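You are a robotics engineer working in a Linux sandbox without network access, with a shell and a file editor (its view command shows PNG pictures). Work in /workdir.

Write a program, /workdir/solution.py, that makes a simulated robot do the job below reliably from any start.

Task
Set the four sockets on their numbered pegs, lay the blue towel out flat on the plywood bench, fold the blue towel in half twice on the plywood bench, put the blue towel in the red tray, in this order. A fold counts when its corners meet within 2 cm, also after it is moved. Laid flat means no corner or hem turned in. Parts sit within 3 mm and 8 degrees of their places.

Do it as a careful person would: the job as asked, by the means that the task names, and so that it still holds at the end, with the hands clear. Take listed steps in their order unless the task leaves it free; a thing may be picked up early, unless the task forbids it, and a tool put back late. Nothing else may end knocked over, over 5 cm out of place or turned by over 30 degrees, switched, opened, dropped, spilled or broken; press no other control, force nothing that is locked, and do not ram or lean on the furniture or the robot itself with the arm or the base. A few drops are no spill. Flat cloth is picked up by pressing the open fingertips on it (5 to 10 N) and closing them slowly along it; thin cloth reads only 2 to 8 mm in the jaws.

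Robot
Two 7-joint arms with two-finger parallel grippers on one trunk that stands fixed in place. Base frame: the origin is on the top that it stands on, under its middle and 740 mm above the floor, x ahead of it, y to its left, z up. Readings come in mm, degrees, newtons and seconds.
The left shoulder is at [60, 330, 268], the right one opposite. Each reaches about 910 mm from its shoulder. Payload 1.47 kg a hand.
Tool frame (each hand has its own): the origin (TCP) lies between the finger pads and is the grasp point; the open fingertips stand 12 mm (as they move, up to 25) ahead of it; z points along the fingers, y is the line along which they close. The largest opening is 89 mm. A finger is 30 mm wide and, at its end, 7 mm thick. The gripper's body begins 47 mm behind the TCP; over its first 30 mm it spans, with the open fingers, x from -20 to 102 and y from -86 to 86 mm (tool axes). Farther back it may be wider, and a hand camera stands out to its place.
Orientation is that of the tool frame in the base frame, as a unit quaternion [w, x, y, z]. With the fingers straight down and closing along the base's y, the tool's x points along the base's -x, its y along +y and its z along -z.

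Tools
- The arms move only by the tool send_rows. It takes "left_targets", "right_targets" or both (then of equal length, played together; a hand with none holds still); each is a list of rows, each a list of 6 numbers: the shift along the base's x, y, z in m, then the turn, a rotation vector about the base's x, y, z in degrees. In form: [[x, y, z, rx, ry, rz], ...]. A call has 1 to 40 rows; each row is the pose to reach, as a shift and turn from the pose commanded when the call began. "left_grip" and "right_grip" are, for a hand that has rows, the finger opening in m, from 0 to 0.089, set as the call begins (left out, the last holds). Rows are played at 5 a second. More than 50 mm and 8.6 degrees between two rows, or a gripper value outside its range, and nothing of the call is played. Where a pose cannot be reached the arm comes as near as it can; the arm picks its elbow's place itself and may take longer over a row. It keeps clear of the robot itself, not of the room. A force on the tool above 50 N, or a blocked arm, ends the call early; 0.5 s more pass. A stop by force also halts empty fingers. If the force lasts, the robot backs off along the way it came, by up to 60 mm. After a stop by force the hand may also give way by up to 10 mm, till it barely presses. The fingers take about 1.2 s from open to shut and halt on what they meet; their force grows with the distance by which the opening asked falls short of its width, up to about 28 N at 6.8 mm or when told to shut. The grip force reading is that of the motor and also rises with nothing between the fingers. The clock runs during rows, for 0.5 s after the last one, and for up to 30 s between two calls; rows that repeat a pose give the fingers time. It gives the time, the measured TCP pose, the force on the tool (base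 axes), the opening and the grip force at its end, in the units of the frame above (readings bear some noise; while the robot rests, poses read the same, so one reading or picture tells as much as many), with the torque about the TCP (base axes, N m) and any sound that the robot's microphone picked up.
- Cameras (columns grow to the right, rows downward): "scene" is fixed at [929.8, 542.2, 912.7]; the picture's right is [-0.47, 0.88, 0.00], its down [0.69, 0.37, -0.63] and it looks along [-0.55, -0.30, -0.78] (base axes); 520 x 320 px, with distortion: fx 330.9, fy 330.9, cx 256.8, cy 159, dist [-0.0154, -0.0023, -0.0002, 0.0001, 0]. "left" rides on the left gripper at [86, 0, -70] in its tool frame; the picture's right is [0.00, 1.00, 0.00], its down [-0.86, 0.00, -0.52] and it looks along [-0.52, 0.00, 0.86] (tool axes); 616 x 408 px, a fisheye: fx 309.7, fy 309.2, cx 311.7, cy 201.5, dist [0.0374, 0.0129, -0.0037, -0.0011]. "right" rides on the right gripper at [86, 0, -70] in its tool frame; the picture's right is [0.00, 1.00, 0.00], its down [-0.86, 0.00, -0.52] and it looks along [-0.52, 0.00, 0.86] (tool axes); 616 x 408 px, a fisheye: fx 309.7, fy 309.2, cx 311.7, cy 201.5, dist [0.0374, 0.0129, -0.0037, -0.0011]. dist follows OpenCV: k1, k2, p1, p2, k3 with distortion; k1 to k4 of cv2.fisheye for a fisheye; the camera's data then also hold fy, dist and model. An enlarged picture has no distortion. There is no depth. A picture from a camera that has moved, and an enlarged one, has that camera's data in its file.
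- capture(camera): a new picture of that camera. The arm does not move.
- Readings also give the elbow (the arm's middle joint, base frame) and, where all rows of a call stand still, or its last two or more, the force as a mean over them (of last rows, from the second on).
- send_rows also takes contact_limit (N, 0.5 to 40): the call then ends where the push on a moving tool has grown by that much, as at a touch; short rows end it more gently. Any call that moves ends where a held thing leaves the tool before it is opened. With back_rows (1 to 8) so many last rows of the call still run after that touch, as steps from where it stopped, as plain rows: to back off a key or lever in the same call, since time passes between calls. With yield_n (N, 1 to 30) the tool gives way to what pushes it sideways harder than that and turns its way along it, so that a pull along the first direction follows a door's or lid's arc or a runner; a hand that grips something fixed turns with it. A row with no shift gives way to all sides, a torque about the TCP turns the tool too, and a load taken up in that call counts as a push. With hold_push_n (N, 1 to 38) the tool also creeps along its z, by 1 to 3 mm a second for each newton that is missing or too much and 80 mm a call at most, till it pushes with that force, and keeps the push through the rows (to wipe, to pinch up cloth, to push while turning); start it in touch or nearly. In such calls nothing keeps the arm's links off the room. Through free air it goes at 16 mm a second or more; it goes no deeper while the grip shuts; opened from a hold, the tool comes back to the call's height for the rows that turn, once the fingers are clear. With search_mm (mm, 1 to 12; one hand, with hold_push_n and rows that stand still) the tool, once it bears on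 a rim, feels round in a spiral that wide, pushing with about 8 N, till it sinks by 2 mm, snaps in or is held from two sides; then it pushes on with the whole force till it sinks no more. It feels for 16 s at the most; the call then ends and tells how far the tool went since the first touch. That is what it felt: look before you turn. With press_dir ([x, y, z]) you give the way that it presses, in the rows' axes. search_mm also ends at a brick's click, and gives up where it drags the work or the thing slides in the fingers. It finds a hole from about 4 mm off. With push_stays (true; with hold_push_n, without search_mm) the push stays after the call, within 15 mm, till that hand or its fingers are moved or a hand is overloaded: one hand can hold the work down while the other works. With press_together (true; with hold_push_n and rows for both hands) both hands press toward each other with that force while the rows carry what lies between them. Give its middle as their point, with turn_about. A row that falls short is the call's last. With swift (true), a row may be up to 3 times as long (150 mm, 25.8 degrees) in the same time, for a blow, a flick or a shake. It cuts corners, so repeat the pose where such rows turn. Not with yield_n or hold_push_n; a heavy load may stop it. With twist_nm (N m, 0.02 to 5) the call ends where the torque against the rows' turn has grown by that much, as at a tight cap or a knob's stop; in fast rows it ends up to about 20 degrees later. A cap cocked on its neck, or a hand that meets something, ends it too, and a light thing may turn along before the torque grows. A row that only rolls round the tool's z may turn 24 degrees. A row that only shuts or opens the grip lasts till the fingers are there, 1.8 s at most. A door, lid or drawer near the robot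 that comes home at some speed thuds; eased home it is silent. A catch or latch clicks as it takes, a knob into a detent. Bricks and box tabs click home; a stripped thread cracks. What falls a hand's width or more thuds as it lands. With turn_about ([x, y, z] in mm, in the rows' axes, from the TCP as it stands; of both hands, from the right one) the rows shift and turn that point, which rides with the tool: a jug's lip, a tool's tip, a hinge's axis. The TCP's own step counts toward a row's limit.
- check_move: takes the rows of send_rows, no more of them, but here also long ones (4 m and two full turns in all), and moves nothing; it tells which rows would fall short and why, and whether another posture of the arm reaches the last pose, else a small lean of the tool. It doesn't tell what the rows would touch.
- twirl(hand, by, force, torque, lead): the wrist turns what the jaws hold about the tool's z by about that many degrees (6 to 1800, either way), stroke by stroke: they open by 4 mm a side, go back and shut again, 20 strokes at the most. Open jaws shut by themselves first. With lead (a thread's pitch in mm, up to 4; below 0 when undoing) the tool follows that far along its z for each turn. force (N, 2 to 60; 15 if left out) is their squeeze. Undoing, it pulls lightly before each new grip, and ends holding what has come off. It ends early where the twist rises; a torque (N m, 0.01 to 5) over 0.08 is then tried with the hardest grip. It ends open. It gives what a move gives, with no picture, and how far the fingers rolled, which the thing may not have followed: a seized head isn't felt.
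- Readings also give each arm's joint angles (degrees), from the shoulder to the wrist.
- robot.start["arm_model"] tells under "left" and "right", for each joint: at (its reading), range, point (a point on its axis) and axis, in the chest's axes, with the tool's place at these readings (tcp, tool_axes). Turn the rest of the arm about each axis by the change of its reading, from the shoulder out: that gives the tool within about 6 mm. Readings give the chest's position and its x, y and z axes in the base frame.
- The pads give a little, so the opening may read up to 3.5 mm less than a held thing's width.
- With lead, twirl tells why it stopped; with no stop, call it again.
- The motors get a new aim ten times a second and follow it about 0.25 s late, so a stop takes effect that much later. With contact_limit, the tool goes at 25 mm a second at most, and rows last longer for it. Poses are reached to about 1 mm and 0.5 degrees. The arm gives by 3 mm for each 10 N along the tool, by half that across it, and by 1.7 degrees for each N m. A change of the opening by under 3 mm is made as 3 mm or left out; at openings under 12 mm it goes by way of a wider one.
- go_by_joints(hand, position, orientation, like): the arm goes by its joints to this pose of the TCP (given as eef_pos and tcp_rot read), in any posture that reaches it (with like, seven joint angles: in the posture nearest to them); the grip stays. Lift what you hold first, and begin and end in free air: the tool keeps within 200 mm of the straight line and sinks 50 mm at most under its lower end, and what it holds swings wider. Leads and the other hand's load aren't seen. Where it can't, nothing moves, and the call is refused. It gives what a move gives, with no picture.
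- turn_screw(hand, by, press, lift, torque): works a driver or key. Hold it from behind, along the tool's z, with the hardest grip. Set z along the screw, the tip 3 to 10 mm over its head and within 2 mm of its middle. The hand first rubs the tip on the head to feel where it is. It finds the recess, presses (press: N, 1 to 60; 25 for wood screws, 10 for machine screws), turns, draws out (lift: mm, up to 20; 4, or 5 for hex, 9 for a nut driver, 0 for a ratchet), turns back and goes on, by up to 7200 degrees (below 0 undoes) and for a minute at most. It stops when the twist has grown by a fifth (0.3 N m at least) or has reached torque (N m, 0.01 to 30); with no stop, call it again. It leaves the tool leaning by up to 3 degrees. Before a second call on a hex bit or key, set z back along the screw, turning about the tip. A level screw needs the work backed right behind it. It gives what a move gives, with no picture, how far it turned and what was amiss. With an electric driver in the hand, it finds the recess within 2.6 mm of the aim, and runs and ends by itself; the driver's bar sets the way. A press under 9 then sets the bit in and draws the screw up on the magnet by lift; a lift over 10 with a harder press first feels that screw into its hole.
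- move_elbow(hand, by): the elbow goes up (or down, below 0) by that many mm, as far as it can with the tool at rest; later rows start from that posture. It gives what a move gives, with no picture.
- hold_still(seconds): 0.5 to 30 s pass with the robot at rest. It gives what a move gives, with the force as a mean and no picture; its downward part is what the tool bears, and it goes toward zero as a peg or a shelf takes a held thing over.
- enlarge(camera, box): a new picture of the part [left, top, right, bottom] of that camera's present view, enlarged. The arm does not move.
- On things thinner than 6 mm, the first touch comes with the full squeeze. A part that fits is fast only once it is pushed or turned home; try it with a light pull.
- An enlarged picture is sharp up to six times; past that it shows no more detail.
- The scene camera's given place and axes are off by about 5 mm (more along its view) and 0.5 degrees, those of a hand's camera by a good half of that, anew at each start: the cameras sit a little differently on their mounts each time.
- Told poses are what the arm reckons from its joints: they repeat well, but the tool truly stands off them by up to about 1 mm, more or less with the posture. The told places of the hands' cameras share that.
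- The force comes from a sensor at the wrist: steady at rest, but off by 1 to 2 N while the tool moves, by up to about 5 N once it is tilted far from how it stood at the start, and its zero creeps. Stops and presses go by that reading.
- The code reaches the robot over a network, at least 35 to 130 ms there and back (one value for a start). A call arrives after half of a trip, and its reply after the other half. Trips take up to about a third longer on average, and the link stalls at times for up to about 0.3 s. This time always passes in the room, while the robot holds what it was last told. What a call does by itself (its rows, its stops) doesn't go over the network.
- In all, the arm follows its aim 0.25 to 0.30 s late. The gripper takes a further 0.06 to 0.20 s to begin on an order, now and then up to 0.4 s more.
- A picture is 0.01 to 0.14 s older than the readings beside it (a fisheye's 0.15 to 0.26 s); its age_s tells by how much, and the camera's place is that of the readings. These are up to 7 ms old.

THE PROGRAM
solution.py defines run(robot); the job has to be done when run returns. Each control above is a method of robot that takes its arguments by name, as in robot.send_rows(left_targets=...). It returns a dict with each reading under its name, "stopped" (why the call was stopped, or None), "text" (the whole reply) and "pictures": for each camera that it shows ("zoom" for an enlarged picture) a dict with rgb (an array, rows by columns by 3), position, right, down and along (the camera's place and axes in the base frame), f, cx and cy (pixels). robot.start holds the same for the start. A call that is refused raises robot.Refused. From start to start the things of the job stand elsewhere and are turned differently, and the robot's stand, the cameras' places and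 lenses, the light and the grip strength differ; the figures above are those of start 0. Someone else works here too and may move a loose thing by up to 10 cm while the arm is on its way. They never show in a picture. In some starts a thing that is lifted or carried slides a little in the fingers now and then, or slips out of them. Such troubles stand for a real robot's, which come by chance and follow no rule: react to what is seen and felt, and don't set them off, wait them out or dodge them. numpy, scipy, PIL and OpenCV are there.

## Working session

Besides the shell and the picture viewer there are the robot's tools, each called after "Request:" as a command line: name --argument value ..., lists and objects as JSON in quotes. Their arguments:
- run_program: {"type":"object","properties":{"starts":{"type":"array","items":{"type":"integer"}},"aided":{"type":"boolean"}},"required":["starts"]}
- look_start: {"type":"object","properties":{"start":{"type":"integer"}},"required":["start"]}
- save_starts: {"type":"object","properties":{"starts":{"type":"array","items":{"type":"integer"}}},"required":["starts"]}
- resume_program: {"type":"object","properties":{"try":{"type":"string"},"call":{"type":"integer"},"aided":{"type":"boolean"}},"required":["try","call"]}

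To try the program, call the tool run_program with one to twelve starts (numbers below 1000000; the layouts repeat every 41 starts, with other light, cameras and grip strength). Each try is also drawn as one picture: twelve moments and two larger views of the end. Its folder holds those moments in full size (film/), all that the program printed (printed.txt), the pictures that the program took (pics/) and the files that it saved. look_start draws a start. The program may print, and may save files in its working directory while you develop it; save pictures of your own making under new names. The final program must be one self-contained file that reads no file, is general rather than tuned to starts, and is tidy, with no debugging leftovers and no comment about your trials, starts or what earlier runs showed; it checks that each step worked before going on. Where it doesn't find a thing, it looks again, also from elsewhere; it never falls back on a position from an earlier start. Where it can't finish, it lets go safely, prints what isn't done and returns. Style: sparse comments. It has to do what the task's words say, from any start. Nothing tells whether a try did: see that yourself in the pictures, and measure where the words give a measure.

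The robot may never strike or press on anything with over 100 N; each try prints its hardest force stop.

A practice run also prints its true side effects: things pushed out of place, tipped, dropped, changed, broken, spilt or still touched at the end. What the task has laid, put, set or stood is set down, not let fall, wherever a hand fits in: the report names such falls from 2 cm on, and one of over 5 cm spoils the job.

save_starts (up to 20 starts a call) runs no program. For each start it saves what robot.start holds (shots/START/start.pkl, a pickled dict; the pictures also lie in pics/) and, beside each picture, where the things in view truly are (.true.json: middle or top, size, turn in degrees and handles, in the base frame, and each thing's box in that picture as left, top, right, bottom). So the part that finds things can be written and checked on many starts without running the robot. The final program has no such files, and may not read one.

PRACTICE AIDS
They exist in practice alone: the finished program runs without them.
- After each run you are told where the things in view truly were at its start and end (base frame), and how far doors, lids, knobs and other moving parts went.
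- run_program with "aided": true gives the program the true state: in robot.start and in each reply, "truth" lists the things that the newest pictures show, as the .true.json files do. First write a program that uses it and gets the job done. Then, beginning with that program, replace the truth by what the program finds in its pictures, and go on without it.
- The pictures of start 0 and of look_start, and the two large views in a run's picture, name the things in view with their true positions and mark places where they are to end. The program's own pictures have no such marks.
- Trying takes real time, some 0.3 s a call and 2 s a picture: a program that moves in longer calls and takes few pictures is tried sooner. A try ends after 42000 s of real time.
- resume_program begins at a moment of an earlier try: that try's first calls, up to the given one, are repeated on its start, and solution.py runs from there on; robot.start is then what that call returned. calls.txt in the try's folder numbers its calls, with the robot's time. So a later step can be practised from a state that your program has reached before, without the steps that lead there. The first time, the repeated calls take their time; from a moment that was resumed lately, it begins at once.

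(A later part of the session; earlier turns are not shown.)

Request:
run_program --starts '[130,131,132,133,134,135,136,137,138,139,140,141]' --aided true

```text
start 130: the program ran to its end; ended at 810 s after 516 calls; force stops 0; side effects: none; picture: runs/133_start130/film.png
truly, at the start (base frame, mm): thirteen millimetre socket middle [75.0, 16.0, 19.0], turned 43.0 degrees; seventeen millimetre socket middle [285.0, -185.0, 19.0], turned -86.0 degrees; nineteen millimetre socket middle [129.0, 147.0, 19.0], turned 145.0 degrees; twenty-four millimetre socket middle [236.0, -88.0, 19.0], turned -150.0 degrees; blue towel middle [381.0, 144.0, 16.0], its own corners [[342.0, 88.0, 1.0], [489.0, 168.0, 1.0], [450.0, 202.0, 24.0], [233.0, 94.0, 1.0]], 26% lying open; plywood bench top [318.0, 247.0, 0.0], turned 45.0 degrees; red tray top [602.0, 400.0, 4.0], turned 60.0 degrees; red tray middle [602.0, 400.0, 15.0], turned 60.0 degrees
truly, at the end (base frame, mm): thirteen millimetre socket middle [189.0, -191.0, 31.0], turned 45.0 degrees; seventeen millimetre socket middle [151.0, -154.0, 31.0], turned -45.0 degrees; nineteen millimetre socket middle [115.0, -117.0, 31.0], turned -45.0 degrees; twenty-four millimetre socket middle [77.0, -80.0, 31.0], turned -134.0 degrees; blue towel middle [600.0, 375.0, 8.0], its own corners [[728.0, 400.0, 5.0], [729.0, 389.0, 5.0], [727.0, 402.0, 9.0], [721.0, 389.0, 12.0]], 26% lying open; plywood bench top [318.0, 247.0, 0.0], turned 45.0 degrees; red tray top [602.0, 400.0, 4.0], turned 60.0 degrees; red tray middle [602.0, 400.0, 15.0], turned 60.0 degrees

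start 131: the program ran to its end; ended at 684 s after 439 calls; force stops 0; side effects: none; picture: runs/133_start131/film.png
truly, at the start (base frame, mm): thirteen millimetre socket middle [312.0, -146.0, 19.0], turned -10.0 degrees; seventeen millimetre socket middle [256.0, -12.0, 19.0], turned -64.0 degrees; nineteen millimetre socket middle [203.0, 128.0, 19.0], turned 95.0 degrees; twenty-four millimetre socket middle [286.0, -220.0, 19.0], turned 174.0 degrees; blue towel middle [320.0, 179.0, 17.0], its own corners [[280.0, 120.0, 1.0], [419.0, 197.0, 1.0], [382.0, 243.0, 15.0], [212.0, 154.0, 1.0]], 23% lying open; plywood bench top [318.0, 247.0, 0.0], turned 45.0 degrees; red tray top [605.0, 436.0, 4.0], turned 29.0 degrees; red tray middle [605.0, 436.0, 15.0], turned 29.0 degrees
truly, at the end (base frame, mm): thirteen millimetre socket middle [187.0, -191.0, 31.0], turned -45.0 degrees; seventeen millimetre socket middle [151.0, -154.0, 31.0], turned -45.0 degrees; nineteen millimetre socket middle [115.0, -117.0, 31.0], turned 135.0 degrees; twenty-four millimetre socket middle [78.0, -81.0, 31.0], turned -131.0 degrees; blue towel middle [620.0, 449.0, 8.0], its own corners [[495.0, 502.0, 5.0], [507.0, 514.0, 8.0], [501.0, 500.0, 11.0], [515.0, 515.0, 12.0]], 26% lying open; plywood bench top [318.0, 247.0, 0.0], turned 45.0 degrees; red tray top [605.0, 436.0, 4.0], turned 29.0 degrees; red tray middle [605.0, 436.0, 15.0], turned 29.0 degrees

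start 132: the program ran to its end; ended at 919 s after 551 calls; force stops 0; side effects: none; picture: runs/133_start132/film.png
truly, at the start (base frame, mm): thirteen millimetre socket middle [237.0, -56.0, 19.0], turned 88.0 degrees; seventeen millimetre socket middle [283.0, -187.0, 19.0], turned -114.0 degrees; nineteen millimetre socket middle [133.0, 98.0, 19.0], turned -15.0 degrees; twenty-four millimetre socket middle [13.0, 152.0, 19.0], turned -4.0 degrees; blue towel middle [344.0, 145.0, 18.0], its own corners [[311.0, 124.0, 1.0], [454.0, 149.0, 1.0], [416.0, 209.0, 19.0], [205.0, 139.0, 1.0]], 24% lying open; plywood bench top [318.0, 247.0, 0.0], turned 45.0 degrees; red tray top [648.0, 537.0, 4.0], turned 30.0 degrees; red tray middle [648.0, 537.0, 15.0], turned 30.0 degrees
truly, at the end (base frame, mm): thirteen millimetre socket middle [189.0, -191.0, 31.0], turned 45.0 degrees; seventeen millimetre socket middle [152.0, -154.0, 31.0], turned -136.0 degrees; nineteen millimetre socket middle [114.0, -117.0, 31.0], turned 135.0 degrees; twenty-four millimetre socket middle [78.0, -81.0, 31.0], turned 45.0 degrees; blue towel middle [654.0, 538.0, 8.0], its own corners [[539.0, 592.0, 12.0], [540.0, 594.0, 13.0], [533.0, 594.0, 6.0], [533.0, 597.0, 6.0]], 26% lying open; plywood bench top [318.0, 247.0, 0.0], turned 45.0 degrees; red tray top [648.0, 537.0, 4.0], turned 30.0 degrees; red tray middle [648.0, 537.0, 15.0], turned 30.0 degrees
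TROUBLE late

start 133: the program ran to its end; ended at 961 s after 602 calls; force stops 0; side effects: none; picture: runs/133_start133/film.png
truly, at the start (base frame, mm): thirteen millimetre socket middle [139.0, 19.0, 19.0], turned 157.0 degrees; seventeen millimetre socket middle [64.0, 126.0, 19.0], turned 6.0 degrees; nineteen millimetre socket middle [273.0, -126.0, 19.0], turned 126.0 degrees; twenty-four millimetre socket middle [337.0, -115.0, 19.0], turned 113.0 degrees; blue towel middle [420.0, 186.0, 16.0], its own corners [[364.0, 170.0, 1.0], [507.0, 144.0, 1.0], [501.0, 208.0, 21.0], [283.0, 204.0, 2.0]], 25% lying open; plywood bench top [318.0, 247.0, 0.0], turned 45.0 degrees; red tray top [544.0, 427.0, 4.0], turned 58.0 degrees; red tray middle [544.0, 427.0, 15.0], turned 58.0 degrees
truly, at the end (base frame, mm): thirteen millimetre socket middle [188.0, -190.0, 31.0], turned 136.0 degrees; seventeen millimetre socket middle [152.0, -154.0, 31.0], turned 44.0 degrees; nineteen millimetre socket middle [115.0, -117.0, 31.0], turned 135.0 degrees; twenty-four millimetre socket middle [78.0, -80.0, 31.0], turned -135.0 degrees; blue towel middle [379.0, 58.0, 22.0], its own corners [[323.0, 26.0, 1.0], [354.0, 18.0, 2.0], [439.0, 87.0, 46.0], [404.0, 81.0, 34.0]], 12% lying open; plywood bench top [318.0, 247.0, 0.0], turned 45.0 degrees; red tray top [544.0, 427.0, 4.0], turned 58.0 degrees; red tray middle [544.0, 427.0, 15.0], turned 58.0 degrees
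TROUBLE late

start 134: the program ran to its end; ended at 857 s after 517 calls; force stops 0; side effects: none; picture: runs/133_start134/film.png
truly, at the start (base frame, mm): thirteen millimetre socket middle [188.0, 129.0, 19.0], turned 5.0 degrees; seventeen millimetre socket middle [175.0, -18.0, 19.0], turned -33.0 degrees; nineteen millimetre socket middle [374.0, -71.0, 19.0], turned -9.0 degrees; twenty-four millimetre socket middle [327.0, -28.0, 19.0], turned 173.0 degrees; blue towel middle [378.0, 203.0, 16.0], its own corners [[336.0, 171.0, 1.0], [485.0, 219.0, 1.0], [446.0, 275.0, 27.0], [248.0, 153.0, 1.0]], 25% lying open; plywood bench top [318.0, 247.0, 0.0], turned 45.0 degrees; red tray top [673.0, 522.0, 4.0], turned 28.0 degrees
truly, at the end (base frame, mm): thirteen millimetre socket middle [189.0, -191.0, 31.0], turned 45.0 degrees; seventeen millimetre socket middle [152.0, -154.0, 31.0], turned -45.0 degrees; nineteen millimetre socket middle [114.0, -117.0, 31.0], turned 45.0 degrees; twenty-four millimetre socket middle [78.0, -80.0, 31.0], turned -135.0 degrees; blue towel middle [414.0, 28.0, 7.0], its own corners [[599.0, 205.0, 1.0], [353.0, -164.0, 1.0], [169.0, 23.0, 15.0], [420.0, 117.0, 14.0]], 43% lying open; plywood bench top [318.0, 247.0, 0.0], turned 45.0 degrees; red tray top [673.0, 522.0, 4.0], turned 28.0 degrees; red tray middle [673.0, 522.0, 15.0], turned 28.0 degrees
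TROUBLE late

start 135: the program ran to its end; ended at 614 s after 403 calls; force stops 0; side effects: none; picture: runs/133_start135/film.png
truly, at the start (base frame, mm): thirteen millimetre socket middle [83.0, 152.0, 19.0], turned -66.0 degrees; seventeen millimetre socket middle [284.0, 19.0, 19.0], turned 42.0 degrees; nineteen millimetre socket middle [172.0, -24.0, 19.0], turned 4.0 degrees; twenty-four millimetre socket middle [104.0, -234.0, 19.0], turned -85.0 degrees; blue towel middle [453.0, 164.0, 20.0], its own corners [[422.0, 130.0, 1.0], [567.0, 170.0, 1.0], [521.0, 231.0, 13.0], [301.0, 167.0, 1.0]], 26% lying open; plywood bench top [318.0, 247.0, 0.0], turned 45.0 degrees; red tray top [655.0, 463.0, 4.0], turned 50.0 degrees
truly, at the end (base frame, mm): thirteen millimetre socket middle [189.0, -191.0, 31.0], turned 45.0 degrees; seventeen millimetre socket middle [152.0, -154.0, 31.0], turned 46.0 degrees; nineteen millimetre socket middle [114.0, -117.0, 31.0], turned 45.0 degrees; twenty-four millimetre socket middle [78.0, -81.0, 31.0], turned -134.0 degrees; blue towel middle [659.0, 464.0, 7.0], its own corners [[530.0, 480.0, 6.0], [528.0, 475.0, 5.0], [536.0, 476.0, 11.0], [529.0, 474.0, 7.0]], 26% lying open; plywood bench top [318.0, 247.0, 0.0], turned 45.0 degrees; red tray top [655.0, 463.0, 4.0], turned 50.0 degrees; red tray middle [655.0, 463.0, 15.0], turned 50.0 degrees

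start 136: the program ran to its end; ended at 941 s after 594 calls; force stops 0; side effects: none; picture: runs/133_start136/film.png
truly, at the start (base frame, mm): thirteen millimetre socket middle [444.0, -233.0, 19.0], turned 101.0 degrees; seventeen millimetre socket middle [431.0, -165.0, 19.0], turned -53.0 degrees; nineteen millimetre socket middle [367.0, -175.0, 19.0], turned -102.0 degrees; twenty-four millimetre socket middle [262.0, -132.0, 19.0], turned -151.0 degrees; blue towel middle [294.0, 134.0, 15.0], its own corners [[261.0, 77.0, 2.0], [385.0, 172.0, 1.0], [333.0, 204.0, 15.0], [176.0, 36.0, 1.0]], 25% lying open; plywood bench top [150.0, 100.0, 0.0], turned 90.0 degrees; red tray top [254.0, 539.0, 4.0], turned 78.0 degrees
truly, at the end (base frame, mm): thirteen millimetre socket middle [369.0, -302.0, 31.0], turned 90.0 degrees; seventeen millimetre socket middle [316.0, -302.0, 31.0], turned -91.0 degrees; nineteen millimetre socket middle [265.0, -302.0, 31.0], turned -90.0 degrees; twenty-four millimetre socket middle [213.0, -302.0, 31.0], turned 180.0 degrees; blue towel middle [261.0, -48.0, 7.0], its own corners [[217.0, 207.0, 1.0], [175.0, -226.0, 6.0], [459.0, -219.0, 1.0], [312.0, -8.0, 3.0]], 48% lying open; plywood bench top [150.0, 100.0, 0.0], turned 90.0 degrees; red tray top [254.0, 539.0, 4.0], turned 78.0 degrees; red tray middle [254.0, 539.0, 15.0], turned 78.0 degrees
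TROUBLE late

start 137: the program ran to its end; ended at 531 s after 317 calls; force stops 0; side effects: none; picture: runs/133_start137/film.png
truly, at the start (base frame, mm): thirteen millimetre socket middle [90.0, 134.0, 19.0], turned 127.0 degrees; seventeen millimetre socket middle [275.0, -70.0, 19.0], turned -131.0 degrees; nineteen millimetre socket middle [252.0, -143.0, 19.0], turned 142.0 degrees; twenty-four millimetre socket middle [233.0, 24.0, 19.0], turned 109.0 degrees; blue towel middle [422.0, 105.0, 16.0], its own corners [[363.0, 70.0, 1.0], [525.0, 89.0, 1.0], [504.0, 141.0, 20.0], [260.0, 86.0, 1.0]], 26% lying open; plywood bench top [318.0, 247.0, 0.0], turned 45.0 degrees; red tray top [636.0, 456.0, 4.0], turned 31.0 degrees; red tray middle [636.0, 456.0, 15.0], turned 31.0 degrees
truly, at the end (base frame, mm): thirteen millimetre socket middle [189.0, -191.0, 31.0], turned -135.0 degrees; seventeen millimetre socket middle [151.0, -155.0, 31.0], turned -134.0 degrees; nineteen millimetre socket middle [115.0, -117.0, 31.0], turned -135.0 degrees; twenty-four millimetre socket middle [78.0, -80.0, 31.0], turned 135.0 degrees; blue towel middle [646.0, 465.0, 8.0], its own corners [[530.0, 512.0, 11.0], [522.0, 506.0, 8.0], [526.0, 514.0, 8.0], [523.0, 511.0, 5.0]], 26% lying open; plywood bench top [318.0, 247.0, 0.0], turned 45.0 degrees; red tray top [636.0, 456.0, 4.0], turned 31.0 degrees; red tray middle [636.0, 456.0, 15.0], turned 31.0 degrees

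start 138: the program ran to its end; ended at 591 s after 359 calls; force stops 0; side effects: none; picture: runs/133_start138/film.png
truly, at the start (base frame, mm): thirteen millimetre socket middle [274.0, -134.0, 19.0], turned 176.0 degrees; seventeen millimetre socket middle [322.0, -169.0, 19.0], turned -43.0 degrees; nineteen millimetre socket middle [178.0, -2.0, 19.0], turned -141.0 degrees; twenty-four millimetre socket middle [275.0, -12.0, 19.0], turned -76.0 degrees; blue towel middle [454.0, 199.0, 16.0], its own corners [[399.0, 185.0, 1.0], [552.0, 162.0, 1.0], [541.0, 212.0, 27.0], [292.0, 212.0, 1.0]], 27% lying open; plywood bench top [318.0, 247.0, 0.0], turned 45.0 degrees; red tray top [605.0, 472.0, 4.0], turned 49.0 degrees; red tray middle [605.0, 472.0, 15.0], turned 49.0 degrees
truly, at the end (base frame, mm): thirteen millimetre socket middle [188.0, -190.0, 31.0], turned 135.0 degrees; seventeen millimetre socket middle [151.0, -154.0, 31.0], turned -43.0 degrees; nineteen millimetre socket middle [115.0, -117.0, 31.0], turned -134.0 degrees; twenty-four millimetre socket middle [78.0, -81.0, 31.0], turned -45.0 degrees; blue towel middle [605.0, 482.0, 8.0], its own corners [[474.0, 491.0, 6.0], [476.0, 487.0, 5.0], [481.0, 499.0, 13.0], [476.0, 497.0, 13.0]], 26% lying open; plywood bench top [318.0, 247.0, 0.0], turned 45.0 degrees; red tray top [605.0, 472.0, 4.0], turned 49.0 degrees; red tray middle [605.0, 472.0, 15.0], turned 49.0 degrees

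start 139: the program ran to its end; ended at 852 s after 554 calls; force stops 0; side effects: none; picture: runs/133_start139/film.png
truly, at the start (base frame, mm): thirteen millimetre socket middle [261.0, -151.0, 19.0], turned 103.0 degrees; seventeen millimetre socket middle [82.0, 85.0, 19.0], turned -2.0 degrees; nineteen millimetre socket middle [268.0, 5.0, 19.0], turned 109.0 degrees; twenty-four millimetre socket middle [331.0, -14.0, 19.0], turned -90.0 degrees; blue towel middle [447.0, 113.0, 17.0], its own corners [[406.0, 62.0, 2.0], [556.0, 136.0, 1.0], [513.0, 189.0, 28.0], [306.0, 65.0, 1.0]], 26% lying open; plywood bench top [318.0, 247.0, 0.0], turned 45.0 degrees; red tray top [611.0, 393.0, 4.0], turned 54.0 degrees; red tray middle [611.0, 393.0, 15.0], turned 54.0 degrees
truly, at the end (base frame, mm): thirteen millimetre socket middle [188.0, -191.0, 31.0], turned 135.0 degrees; seventeen millimetre socket middle [152.0, -154.0, 31.0], turned 45.0 degrees; nineteen millimetre socket middle [115.0, -117.0, 31.0], turned -134.0 degrees; twenty-four millimetre socket middle [78.0, -81.0, 31.0], turned -135.0 degrees; blue towel middle [621.0, 409.0, 8.0], its own corners [[495.0, 407.0, 9.0], [499.0, 406.0, 19.0], [490.0, 402.0, 5.0], [488.0, 405.0, 6.0]], 27% lying open; plywood bench top [318.0, 247.0, 0.0], turned 45.0 degrees; red tray top [611.0, 393.0, 4.0], turned 54.0 degrees; red tray middle [611.0, 393.0, 15.0], turned 54.0 degrees
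TROUBLE late

start 140: the program ran to its end; ended at 969 s after 600 calls; force stops 0; side effects: none; picture: runs/133_start140/film.png
truly, at the start (base frame, mm): thirteen millimetre socket middle [343.0, -196.0, 19.0], turned -128.0 degrees; seventeen millimetre socket middle [368.0, -134.0, 19.0], turned 174.0 degrees; nineteen millimetre socket middle [84.0, -220.0, 19.0], turned 65.0 degrees; twenty-four millimetre socket middle [267.0, -134.0, 19.0], turned -107.0 degrees; blue towel middle [312.0, 106.0, 16.0], its own corners [[297.0, 49.0, 1.0], [398.0, 173.0, 1.0], [345.0, 195.0, 23.0], [218.0, 18.0, 1.0]], 24% lying open; plywood bench top [150.0, 100.0, 0.0], turned 90.0 degrees; red tray top [301.0, 484.0, 4.0], turned 102.0 degrees; red tray middle [301.0, 484.0, 15.0], turned 102.0 degrees
truly, at the end (base frame, mm): thirteen millimetre socket middle [368.0, -302.0, 31.0], turned 178.0 degrees; seventeen millimetre socket middle [316.0, -302.0, 31.0], turned 177.0 degrees; nineteen millimetre socket middle [264.0, -301.0, 31.0], turned 90.0 degrees; twenty-four millimetre socket middle [212.0, -302.0, 31.0], turned -92.0 degrees; blue towel middle [261.0, -26.0, 7.0], its own corners [[432.0, -218.0, 13.0], [317.0, 27.0, 17.0], [215.0, 238.0, 3.0], [160.0, -173.0, 7.0]], 42% lying open; plywood bench top [150.0, 100.0, 0.0], turned 90.0 degrees; red tray top [301.0, 484.0, 4.0], turned 102.0 degrees; red tray middle [301.0, 484.0, 15.0], turned 102.0 degrees
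TROUBLE late

start 141: the program ran to its end; ended at 591 s after 358 calls; force stops 0; side effects: none; picture: runs/133_start141/film.png
truly, at the start (base frame, mm): thirteen millimetre socket middle [402.0, -35.0, 19.0], turned 120.0 degrees; seventeen millimetre socket middle [212.0, 4.0, 19.0], turned -160.0 degrees; nineteen millimetre socket middle [115.0, 97.0, 19.0], turned -18.0 degrees; twenty-four millimetre socket middle [65.0, 183.0, 19.0], turned -94.0 degrees; blue towel middle [419.0, 176.0, 18.0], its own corners [[400.0, 136.0, 1.0], [522.0, 219.0, 1.0], [466.0, 252.0, 17.0], [282.0, 109.0, 1.0]], 26% lying open; plywood bench top [318.0, 247.0, 0.0], turned 45.0 degrees; red tray top [609.0, 362.0, 4.0], turned 56.0 degrees; red tray middle [609.0, 362.0, 15.0], turned 56.0 degrees
truly, at the end (base frame, mm): thirteen millimetre socket middle [188.0, -191.0, 31.0], turned 135.0 degrees; seventeen millimetre socket middle [151.0, -154.0, 31.0], turned -135.0 degrees; nineteen millimetre socket middle [115.0, -117.0, 31.0], turned 44.0 degrees; twenty-four millimetre socket middle [78.0, -81.0, 31.0], turned -45.0 degrees; blue towel middle [616.0, 379.0, 7.0], its own corners [[490.0, 377.0, 13.0], [484.0, 369.0, 8.0], [486.0, 372.0, 7.0], [485.0, 368.0, 5.0]], 26% lying open; plywood bench top [318.0, 247.0, 0.0], turned 45.0 degrees; red tray top [609.0, 362.0, 4.0], turned 56.0 degrees; red tray middle [609.0, 362.0, 15.0], turned 56.0 degrees
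```

```bash
cd /workdir; python3 sum.py 133; python3 tmp/dd.py 133; python3 tmp/crease.py | grep 133_
```

```text
133_start130 S@151 #28:25% GM M M unpinch #52:94%/f3.9 spread unpinch #55:97%/f1.6 spread unpinch #58:95%/f2.3 flatten #60:96%/f1.4 spread unpinch #63:100%/f0.5 fold #67:26%/m7/g[21,10,8,27,8,19] stow #71:26%/m6/g[11,15,15,14,5,11] DONE END 810.1
133_start131 S@128 #27:22% GM unpinch #43:91%/f3.5 spread unpinch #46:94%/f2.3 flatten #48:96%/f1.2 spread unpinch #51:98%/f0.8 smooth #52:95%/f0.6 fold #56:25%/m6/g[14,14,9,20,7,7] stow #60:26%/m5/g[17,21,25,16,9,9] DONE END 684.4
133_start132 S@145 #27:24% GM M unpinch #54:98%/f0.6 smooth #55:98%/f0.5 fold #59:25%/m5/g[4,9,17,10,12,16] GM unpinch #69:97%/f0.8 fold #73:26%/m5/g[8,5,10,10,6,13] stow !end late! END 919.3
133_start133 S@193 #30:24% GM M unpinch #44:93%/f3.6 spread unpinch #47:99%/f0.7 fold #51:26%/m7/g[11,11,19,7,9,11] stow #55:26%/m5/g[15,11,15,13,5,7] Gcatch !no corner was caught! !end late! END 960.6
133_start134 S@121 #27:24% GM M unpinch #41:96%/f4.1 spread unpinch #44:98%/f2.4 spread unpinch #47:96%/f2.5 spread unpinch #50:96%/f2.8 flatten #52:95%/f2.6 GM M M unpinch !end late! END 856.8
133_start135 S@138 #27:26% GM M unpinch #55:98%/f0.8 smooth #56:98%/f0.6 fold #60:26%/m6/g[9,4,11,12,12,10] stow #64:25%/m6/g[5,8,6,10,9,2] DONE END 614.0
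133_start136 S@142 #34:25% GM M M M M M !no corner lies open! Gcatch !a move was cut short: right hand out of reach, a! GM unpinch #74:75% spread !a move was cut short: stopped in row 6 (right ha! #77:18% GM unpinch !end late! END 941.3
133_start137 S@148 #27:25% GM unpinch #37:97%/f0.7 smooth #38:96%/f0.6 fold #42:26%/m5/g[6,7,9,13,11,11] stow #46:26%/m5/g[10,5,9,9,5,6] DONE END 531.3
133_start138 S@123 #27:26% GM M unpinch #41:98%/f1.2 flatten #43:98%/f0.7 smooth #44:97%/f0.6 fold #48:25%/m3/g[9,3,2,12,4,11] stow #52:26%/m5/g[5,5,9,15,13,13] DONE END 591.2
133_start139 S@168 #35:25% GM unpinch #45:96%/f1.1 spread unpinch #48:98%/f1.6 flatten #50:98%/f1.3 spread !T slipped! GM M unpinch #72:98%/f0.8 fold #76:25%/m5/g[8,8,6,11,7,12] stow !end late! END 851.5
133_start140 S@130 #28:24% GM M unpinch #48:76% spread unpinch #51:97%/f1.8 spread unpinch #54:98%/f1.6 spread unpinch #57:98%/f1.5 GM M M M M unpinch !end late! END 968.9
133_start141 S@186 #34:25% GM unpinch #47:98%/f0.6 smooth #48:96%/f0.6 fold #52:26%/m4/g[7,3,7,6,4,5] stow #56:25%/m3/g[11,5,13,4,9,3] DONE END 591.0
133_start130  l 20 ang  140 | flat d   5   6 n   2   1 | hang d   4   2 n  -2   1 | laid d   9  10 n   3  -0 | bite d  21   9 n   6  -1
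133_start131  l 20 ang  140 | flat d -16 -22 n  -1  -1 | hang d  -7 -14 n   1   3 | laid d -11 -15 n  -6   1 | bite d -12 -15 n  -4   3
133_start132  l 20 ang  139 | flat d  -8 -10 n  -2  -1 | hang d  -1  -1 n  -1   0 | laid d  -6  -1 n  14   3 | bite d   0  -2 n   3   3
133_start132  l 20 ang   33 | flat d  -5  -7 n   4  -2 | hang d  -8 -11 n  -2  -3 | laid d  -1  -8 n  -0   0 | bite d  -2  -8 n   3   0
133_start133  l 20 ang  140 | flat d  -2   4 n  -1   6 | hang d   2   5 n  -2   2 | laid d   9  12 n   5  -0 | bite d  10  12 n   5  -0
133_start135  l 20 ang   40 | flat d   8   8 n   1   6 | hang d   3   6 n   1   1 | laid d   0   2 n  10   2 | bite d   1   2 n   0   2
133_start137  l 20 ang   38 | flat d  16  19 n  -0  -0 | hang d   5   6 n   0   1 | laid d  -0   5 n  11   3 | bite d   3   5 n   3   3
133_start138  l 20 ang   40 | flat d  12  16 n   7   2 | hang d   1  -4 n   2  -2 | laid d  -1   3 n   7   1 | bite d  -0   3 n   7   1
133_start139  l 20 ang   37 | flat d -12  -9 n   0  10 | hang d  -4   1 n   2   7 | laid d  -0  -7 n   1   1 | bite d   0  -7 n   8   2
133_start141  l 20 ang   39 | flat d  16  20 n   4   4 | hang d   4   9 n   1   0 | laid d   2   7 n   8   0 | bite d   2   7 n   5   0
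133_start139  l off  -2.9 in 13.6  hang    2  len 447 [38.  1.  0.] 2.4    [460. 264.] 5.6
133_start132  r off  -2.1 in 19.9  hang   -0  len 452 [139.   0.  -0.] 2.4    [460. -36.] 5.6
133_start132  l off  -1.9 in  7.7  hang   -1  len 453 [139.  -9.   8.] 2.4    [259. 135.] 5.2
133_start137  l off  -1.5 in 19.3  hang    0  len 449 [38.  0.  0.] 2.4    [451. 258.] 5.1
133_start133  l off  -1.0 in 11.5  hang   -2  len 452 [140.   0.  -0.] 2.5    [248. 171.] 5.3
133_start132  r off  -0.7 in 14.4  hang   -3  len 446 [33.  0.  0.] 4.0    [248. 113.] 4.0
133_start135  l off  -0.5 in 16.5  hang    1  len 449 [40.  0.  0.] 2.4    [457. 258.] 5.6
133_start130  r off  -0.1 in 15.0  hang    1  len 450 [140.   0.  -0.] 2.3    [449.  -5.] 5.9
133_start137  r off   0.3 in 23.5  hang    1  len 451 [38.  0.  0.] 2.4    [253. 105.] 5.7
133_start130  l off   0.4 in 12.7  hang   -2  len 456 [140.   0.   0.] 2.3    [245. 166.] 5.6
133_start131  l off   0.7 in 20.1  hang   -1  len 448 [140.   0.  -0.] 2.4    [256. 167.] 5.6
133_start133  r off   1.1 in 16.3  hang    2  len 449 [140.   0.   0.] 2.5    [449.   3.] 6.5
133_start141  l off   1.2 in 19.8  hang    1  len 447 [39.  0. -0.] 2.4    [436. 240.] 5.6
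133_start131  r off   1.2 in 20.7  hang   -3  len 452 [140.   0.  -0.] 2.4    [447.   6.] 5.6
133_start138  r off   1.4 in 17.4  hang   -2  len 453 [40. -0.  0.] 2.3    [270.  92.] 6.5
133_start141  r off   1.4 in 22.5  hang   -0  len 451 [39. -0.  0.] 2.4    [242.  81.] 4.8
133_start132  l off   1.8 in 13.3  hang   -2  len 449 [33.  0. -0.] 2.4    [465. 256.] 6.4
133_start138  l off   2.4 in 18.2  hang    2  len 452 [40.  0.  0.] 2.3    [466. 257.] 5.9
133_start135  r off   3.9 in 20.3  hang    1  len 452 [40.  0.  0.] 2.4    [258.  97.] 4.8
133_start139  r off   4.3 in  8.1  hang    7  len 447 [38.  0.  0.] 2.4    [248. 106.] 5.2
```

```bash
cd /workdir; wc -l src/*.py; cat src/folder.py
```

```text
   268 src/arms.py
   172 src/base.py
    93 src/bench.py
   243 src/cloth.py
    89 src/dbg.py
    63 src/dbg2.py
    38 src/edges.py
    84 src/eyes.py
   357 src/folder.py
    13 src/main.py
   402 src/sockets.py
   272 src/things.py
   655 src/towel.py
  2749 total
class TowelFolder:
    def __init__(self, worker):
        self.worker, self.arms, self.eyes, self.bench = worker, worker.arms, worker.eyes, worker.bench
        self.hands = ClothHands(worker)
        self.fold_places, self.loose, self.led = [], None, np.zeros(2)
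        self.tries = self.spreads = self.lifts = 0
        self.stroked, self.shears = [], []

    def do_all(self):
        self.begin()
        hand, mishaps = None, 0
        for _ in range(30):
            try:
                if hand:
                    self.gather(hand)
                if self.advance(self.look()):
                    return
                hand, mishaps = None, 0
            except Trouble:
                hand, mishaps = self.hands.keep_one(), mishaps + 1
                if not hand or not self.hands.holding[hand].corner or mishaps % 3 == 0:
                    hand = self.hands.let_go()
                if mishaps > 8 or self.lifts and not self.fold_places:
                    break
        self.hands.let_go()
        raise Trouble("the towel is not " + ("laid out and folded" if self.loose is None else "in the tray"))

    def advance(self, sheet):
        """Checks how the towel lies and takes the next step; a spoilt fold is undone. Tells whether all is done."""
        if self.loose is not None and self.well_folded(sheet):
            if self.tray.gap(sheet.line).max() < 0:
                return True
            self.stow(sheet)
            return False
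        self.loose, tips = None, sheet.ends()
        shear = dist(tips[0].xy, tips[2].xy) - dist(tips[1].xy, tips[3].xy)
        # Once lifted, the towel goes part way back to the shape it had before it was smoothed.
        excess = shear + 0.6 * (self.shears or [shear])[0]
        if self.lifts > 1 or sheet.faults().max() > min(0.96 + 0.07 * self.tries, 1.6) + 0.3 * bool(self.shears):
            self.tries += 1
            self.open_out(sheet)
        elif abs(excess) > 16 + 5 * len(self.shears) and len(self.shears) < 2:
            self.shears.append(shear)
            self.hands.smooth([Spot.on_corner(sheet, tip, 48) for tip in tips[int(excess > 0)::2]], min(22, 8 + abs(excess) / 3.7))
        else:
            self.lifts += 1
            self.fold(sheet)
        return False

    def open_out(self, sheet):
        """A ridge at a corner is stroked flat. What is turned under would be creased by that, and has to hang out."""
        hands, tips, faults = self.hands, sheet.ends(), sheet.faults()
        k = faults.argmax()
        worst = tips[k]
        holds = self.hem_holds(sheet, tips[k ^ 2], tips[k ^ 3], 13) or self.hem_holds(sheet, worst, tips[k ^ 1], 17)
        if (self.lifts < 2 and faults[k] < 3 and all(dist(worst.xy, xy) > 80 for xy in self.stroked)
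                and ((worst.xy - sheet.middle) @ self.led > 0 or sheet.streak(worst.xy) > 0.045)):
            self.stroked.append(worst.xy)
            hands.flatten(Spot.on_corner(sheet, worst, 41, STROKE))
        elif holds and self.spreads < 3:
            self.spread(sheet, holds)
        else:
            self.gather(*hands.take(self.first_holds(sheet)))

    def hem_holds(self, sheet, a, b, flaw):
        if max(a.flaw, b.flaw) < flaw and -26 < dist(a.xy, b.xy) - LONG < 10 and sheet.area > 0.6 * LONG * SHORT:
            return self.hands.pairs(Spot.on_corner(sheet, a), Spot.on_corner(sheet, b))
        return []

    def well_folded(self, sheet):
        misfit = sheet.misfit(LONG / 2, SHORT / 2)
        if self.bench.lookup(self.bench.top, sheet.line).mean() < 0.85:
            return misfit < 26  # It droops over the bench's edge.
        return (misfit < 11 and dist(*sheet.box[1:3]) < SHORT / 2 + 7.5
                and sheet.streak(max(sheet.corners(), key=self.loose.dot)) < 0.057)

    def begin(self):
        bench, pictures = self.bench, self.worker.survey(VIEWS)
        bench.draw(pictures)
        if not bench.tray.any():
            raise Trouble("the tray was not found")
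        self.tray = Tray(pictures, bench.grid.xy(np.argwhere(bench.tray).mean(0)[::-1]))
        self.hands.map_room(self.tray)
        cells = np.argwhere(bench.cloth)[:, ::-1]
        self.near = bench.grid.xy(cells.mean(0)) if len(cells) else self.hands.centre
        self.axis = toward(90)
        self.plan_folds()

    def overhead(self, xy, z):
        arms, free, options = self.arms, [hand for hand in HANDS if hand not in self.hands.holding], []
        for hand, yaw, pitch in itertools.product(free, range(-180, 180, 15), (16, 30, 44)):
            back = 63 + (pitch - 16) * (z + 70) / 55
            p = pitched(xy - back * toward(yaw), z, arms.easy_yaw(hand, xy, yaw), pitch)
            cost = arms.strain(hand, p) + 6 * (toward(yaw) @ self.axis) ** 2 + dist(arms.aim[hand][:2], xy) / 400
            options.append((cost + (pitch - 16) / 3, hand, p))
        for afresh in (False, True):
            for _, hand, p in cheapest(options, 10):
                if other(hand) in free:
                    self.worker.park(other(hand))
                if afresh or arms.astray(hand):
                    self.worker.park(hand)
                way = [arms.here(hand, z=max(arms.aim[hand][2], TRAVEL)), p]
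                if arms.possible({hand: way}):
                    arms.move(hand, *way, grip=OPEN)
                    return self.eyes.look(hand)
        raise Trouble("there is no view of the towel")

    def look(self):
        pictures, xy = [], self.near
        for _ in range(4):
            pictures.append(self.overhead(xy, 400 if self.loose is None else 270))
            sheet = Sheet(self.bench, pictures, self.near)
            self.near, self.axis = sheet.middle, sheet.axis
            if not len(sheet.hidden):
                break
            xy = (sheet.middle + sheet.hidden[len(sheet.hidden) // 2]) / 2
        return sheet

    def lay(self, shape, drag, sides, onward, last=7):
        place = self.hands.lay(self.hands.lay_places(shape, drag, sides, onward, last))
        self.near, self.axis = place.end - np.mean([t for _, t in shape]) * place.n, toward(place.angle)
        return place.n

    def first_holds(self, sheet):
        """Well inside the outline, since a pinch at a tucked edge would crease it for good."""
        hands, middle = self.hands, sheet.line.mean(0)
        radius = np.clip(250 * (sheet.area / LONG / SHORT - 0.3), 0, 130)
        places = [(max(0, 45 - sheet.depth(xy)) / 2 + abs(dist(xy, middle) - radius) / 10
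                   + min(hands.awkward(hand, xy) for hand in HANDS) / 4 + hands.cramped(xy, 60), xy)
                  for xy in Grid(middle, 160, 16).points()[..., :2].reshape(-1, 2) if sheet.depth(xy) > 12]
        for (cost, xy), turn in itertools.product(cheapest(places, 12), (0, 45, -45, 90)):
            yield from hands.singles(HANDS, Spot.anywhere(xy, heading(sheet.axis) + turn), cost + abs(turn) / 90)

    def hold_diagonal(self, hand):
        """From one hold to two opposite corners. Names the hand that caught the second, which is never wound up."""
        hands, opening = self.hands, OPEN
        for _ in range(4):
            hands.catch(hand, opening)
            length = hands.level(hand)
            if hands.holding[hand].corner:
                if length > 465:
                    self.arms.follow(hands.abreast([(hands.spot, 90, length + 3, 316)], hands.turns()))
                    return other(hand)
                opening = 44  # The towel hangs doubled; narrow jaws take one corner of a pair.
            hands.release([hand])
            hand = other(hand)
        hands.let_go()
        raise Trouble("no two corners were found")

    def gather(self, hand):
        """Lays the towel down doubled along a diagonal, and opens it by the long hem of the upper half."""
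        hands = self.hands
        self.loose, self.spreads = None, 0

        def onward(place):
            return hands.awkward(other(hand), place(-110 * self.worker.side(hand), 110))

        for flaw in (10, 14, 18, 18, 22, 22):
            hand = self.hold_diagonal(hand)
            half = hands.line()[2] / 2 + 25
            n = self.lay([(half, -15), (120, 220), (-120, 220), (-half, -15)], 50, (1, -1), onward)
            hem = self.take_peak(other(hand), n, flaw)
            if hem:
                return self.lay_open(hem.inside, 440)
        raise Trouble("no corner lies open")

    def take_peak(self, hand, n, flaw):
        """This hand lets go and takes the far end of the other's long hem, if that lies open."""
        hands, middle = self.hands, self.hands.line()[0]
        kept = tips_of(self.arms.aim[other(hand)])[:2]
        hands.release([hand])
        guess = middle + 110 * unit(middle - kept) - 150 * n
        picture = self.overhead(guess + 30 * n, 260)
        sheet = Sheet(self.bench, [picture], guess, half=300, step=1.0)
        hems = [hem for hem in sheet.hems(flaw, 48) if 320 < dist(hem.tip.xy, kept) < 470
                and (middle - hem.tip.xy) @ n > 70 and hem.tip.inward @ n > 0.4]
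        hem = max(hems, key=lambda hem: hem.along @ unit(kept - middle), default=None)
        if hem is None or sheet.covered(hem, picture):
            return None
        hands.take(hands.singles([hand], Spot.on_corner(sheet, hem.tip)))
        return hem

    def spread(self, sheet, holds):
        """Lays the towel out anew from the two ends of a long hem."""
        hands = self.hands
        self.spreads += 1
        hands.take(holds)
        self.lay_open(sheet.middle - hands.line()[0], max(hands.line()[2] + 9, LONG - 52))

    def lay_open(self, inside, longest):
        """The held hem leads, so that it is not turned over."""
        hands = self.hands
        side = -np.sign(across(toward(hands.line()[1])) @ inside)
        hands.hoist(310, longest)

        def onward(place):
            return hands.awkward_pair(place(0, -40), place(0, 230)) + hands.awkward_pair(place(190, 215), place(-190, 215)) / 4

        self.led = self.lay([(225, -60), (225, 262), (-225, 262), (-225, -60)], 70, [side], onward, 26)
        self.stroked, self.shears, self.lifts = [], [], 0
        hands.unpinch(self.led)

    def overhangs(self, ends, inward, step):
        """Cost and landing for the places along this side of the bench where both folds can be made."""
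        arms, hands, edges = self.arms, self.hands, np.linspace(*ends, int(dist(*ends) / step))
        for edge, skew, keeper in itertools.product(edges, (20, -20, 25, -25, 33, -33, 45, -45), HANDS):
            place, hand = Overhang(edge, inward, skew, keeper), other(keeper)
            if abs(place.angle - 90) > 115 or arms.radius(hand, place.near) > 720:
                continue
            hems = np.linspace(place.near, place.far, 7)
            cost = hands.hemmed_in(np.linspace(hems - 90 * place.n, hems + LONG / 2 * place.n, 7), 45).max()
            if cost < 18:
                cost += abs(skew) / 10 + (max(0, abs(place.angle - 90) - 60) / 20) ** 2
                for h, xy in zip((keeper, keeper, hand), place.holds + place.holds[1:]):
                    cost += hands.toil(h, hands.aloft(h, xy, 8, arms.easy_yaw(h, xy, place.angle, 180)))
                middle, angle, span, z = place.stations(SHORT - 2 * INSET)[0]
                if cost < math.inf and max(arms.radius(h, middle + self.worker.side(h) * span / 2 * toward(angle)) for h in HANDS) < 880:
                    yield cost + min((more + hands.worst(hand, [bite.way[1], over[2], over[-1]])
                                      for more, bite, over in place.taking(arms)), default=math.inf), place

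    def find_edge(self, edge, inward):
        """A close view of the bench's edge corrects this point on it."""
        picture = self.overhead(edge + 70 * inward, 300)
        line = at(edge, 0) + np.outer(np.arange(-120, 121, 4), at(across(inward), 0))
        points = line + np.arange(-30, 31)[:, None, None] * at(inward, 0)
        wood = picture.sample(points, woody(picture).astype(np.float32)).mean(1)
        return edge + (ndimage.gaussian_filter1d(wood, 2, order=1).argmax() - 30) * inward

    def sides(self):
        """The ends of each side of the bench, and its inward direction."""
        corners = self.bench.corners
        return [(ends, unit(corners.mean(0) - ends.mean(0))) for ends in np.stack([corners, np.roll(corners, -1, 0)], 1)]

    def plan_folds(self):
        for step in (30, 8):
            for _, place in cheapest((option for side in self.sides() for option in self.overhangs(*side, step)), 1):
                ends = self.find_edge(place.edge, place.inward) + np.outer((-60, 60), across(place.inward))
                self.fold_places = cheapest(self.overhangs(ends, place.inward, 8), 50)
            if self.fold_places:
                return

    def twist(self, place, turns):
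        """The cost to the last joints of folding there, if the hands are turned so against the line between them."""
        keeper, yaws = place.keeper, {hand: place.angle + turns[hand] for hand in HANDS}
        return sum((abs(yaw - self.arms.azimuth(hand, xy)) / 100) ** 6 for hand, yaw, xy in (
            (keeper, yaws[keeper], place.holds[0]), (keeper, yaws[keeper] - 180 * place.sense, place.holds[1]),
            (other(keeper), yaws[other(keeper)], place.holds[1])))

    def fold(self, sheet):
        """Lifts the towel by the line across its middle, lays the two halves down together and folds that across."""
        @functools.cache
        def onward(*turns):
            return min((cost + self.twist(place, dict(zip(HANDS, turns))) for cost, place in self.fold_places), default=math.inf)

        hands, options = self.hands, []
        for sides in itertools.permutations(sheet.corners().reshape(2, 2, 2)):
            left, right = Spot.mid_hem(sheet, *sides), Spot.mid_hem(sheet, *sides[::-1])
            options += [(cost + onward(*(round(p[3] - 90 - wrap(right.inward - 90)) for p, _ in grips.values())), grips)
                        for cost, grips in hands.pairings(left, right)]
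        hands.take(options)
        hands.hoist(LONG / 2 + 23, SHORT - 2 * INSET + 10)
        place = hands.lay((cost + self.twist(place, hands.turns()), place) for cost, place in self.fold_places)
        place.holds = [tips_of(self.arms.aim[hand])[:2] for hand in (place.keeper, other(place.keeper))]
        self.near, self.axis = (place.end + place.far) / 2, place.out
        hands.release([other(place.keeper)], -40 * place.out)
        self.find_pairs(place)
        hands.turn_over(place)
        self.axis, self.loose = place.n, unit(place.far - place.end)

    def find_pairs(self, place):
        """Where the doubled towel's corners really are; the jutting ones droop."""
        picture = self.overhead(place.near - 80 * place.out + 30 * place.n, 260)
        near, far = (max(Sheet(self.bench, [picture], self.near, z, 330, 1.0).line, key=lambda xy: xy @ (way - place.n))
                     for z, way in ((-20, place.out), (2, -place.out)))
        near = near + np.clip((place.near - near) @ place.inward, -35, 35) * place.inward
        if dist(near, place.near) > 25 or dist(far, place.far) > 25:
            raise Trouble("the first fold does not lie true")
        place.near, place.far = (place.near + near) / 2, (place.far + far) / 2

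    def find_tray(self):
        tray = Tray([self.overhead(self.tray.middle, 380)], self.tray.middle)
        if tray.sure and max(dist(tray.middle, self.tray.middle), 2 * abs(wrap(tray.yaw - self.tray.yaw, 180))) > 10:
            self.tray = tray
            self.hands.map_room(tray)

    def bites(self, packet, edge, inward):
        """Cost, hand and bite for each way to take the corners of a packet that juts out here."""
        arms, hands = self.arms, self.hands
        run = min(packet.axes, key=lambda way: abs(way @ inward))
        for hand, slant, lean, camera in itertools.product(HANDS, (13, 20, 35), (62, 50), (90, -90)):
            cost = hands.awkward(hand, self.tray.middle)
            if cost < 20 and arms.radius(hand, edge) < 720:
                fingers = toward(slant) @ [run, inward]
                bite = Bite(packet.corner + (42 - slant / 3) * run + (JUT - 19) * inward, edge, inward, 80,
                            arms.easy_yaw(hand, edge, heading(fingers) + camera), lean * fingers)
                if bite.short < 9:
                    yield cost + hands.worst(hand, bite.way[1:3]) + (62 - lean) / 4 + max(0, bite.short) / 2, hand, bite

    def brinks(self, packet):
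        """Cost, place on the bench's edge, middle and turn for the ways to slide the packet out over it."""
        place = self.fold_places[0][1]
        for way, along in itertools.product(packet.axes, range(-600, 601, 25)):
            edge, turn = place.edge + along * across(place.inward), wrap(heading(place.inward) - heading(way))
            middle = edge - JUT * place.inward + turned(packet.middle - packet.corner, turn)
            stages = [packet.moved(packet.middle + s * (middle - packet.middle), s * turn) for s in np.linspace(0.1, 1, 10)]
            cost = self.hands.hemmed_in(np.array([stage.cover() for stage in stages]), 40).max() + self.hands.cramped(middle, 30)
            if cost < 10:
                cost += min((more for more, *_ in self.bites(stages[-1], edge, place.inward)), default=math.inf)
                yield cost + abs(turn) / 40 + dist(middle, packet.middle) / 300, edge, middle, turn

    def stow(self, sheet):
        """Slides the packet till it juts out over the bench's edge; from there it is carried by all its four corners."""
        hands, inward = self.hands, self.fold_places[0][1].inward
        frame = sheet.frame(LONG / 2, SHORT / 2)
        k = np.argmax(frame @ self.loose)
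        packet = Packet(frame.mean(0), unit(frame[3 - k] - frame[k]), unit(frame[k ^ 1] - frame[k]))
        near = sheet.line[np.linalg.norm(sheet.line - packet.corner, axis=1) < 45]
        packet = packet.moved(packet.middle + ((near - packet.corner) @ packet.axes.T).min(0) @ packet.axes, 0)
        self.find_tray()
        for _, edge, middle, turn in cheapest(self.brinks(packet), 1):
            brink = self.find_edge(edge, inward)
            goal = packet.moved(middle + brink - edge, turn)
            spot = Spot(packet.middle, heading(packet.axes[1]), 0, lambda seen: packet.middle + sheet.slide(seen, *frame), PUSH)
            hands.slide(spot, goal.middle, turn)
            self.expect(goal)
            return self.carry(goal, brink, inward)
        raise Trouble("there is no room to take the towel up")

    def expect(self, packet):
        self.near, self.axis, self.loose = packet.middle, packet.axes[1], -packet.way(DIAGONAL)

    def carry(self, packet, edge, inward):
        arms, hands, options = self.arms, self.hands, []
        for cost, hand, bite in cheapest(self.bites(packet, edge, inward), 8):
            ways = cheapest(hands.carryings(hand, packet, bite, self.tray))
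            options += [(cost + more / 3, hand, bite, up, ways) for more, _, up, _ in ways[:1]]
        for (_, hand, bite, up, ways), afresh in itertools.product(cheapest(options), (False, True)):
            self.worker.park(other(hand))
            if afresh or arms.astray(hand):
                self.worker.park(hand)
            if arms.possible({hand: bite.way + up}):
                hands.bite(hand, bite, 4)
                arms.move(hand, *up, speed=150)
                return self.put_in(hand, ways)
        raise Trouble("the corners are out of reach")

    def put_in(self, hand, ways):
        arms, hands = self.arms, self.hands
        for _, goal, _, down in ways:
            arms.lift_elbow(hand)
            over = hands.way_round(hand, down[0])
            if arms.possible({hand: over + down}) and not arms.attempt({hand: over}, speed=150) and arms.possible({hand: down}):
                hands.check_hold()
                self.expect(goal)
                arms.move(hand, *down, speed=110)
                return hands.slip_out(hand)
        raise Trouble("the tray is out of reach")
```

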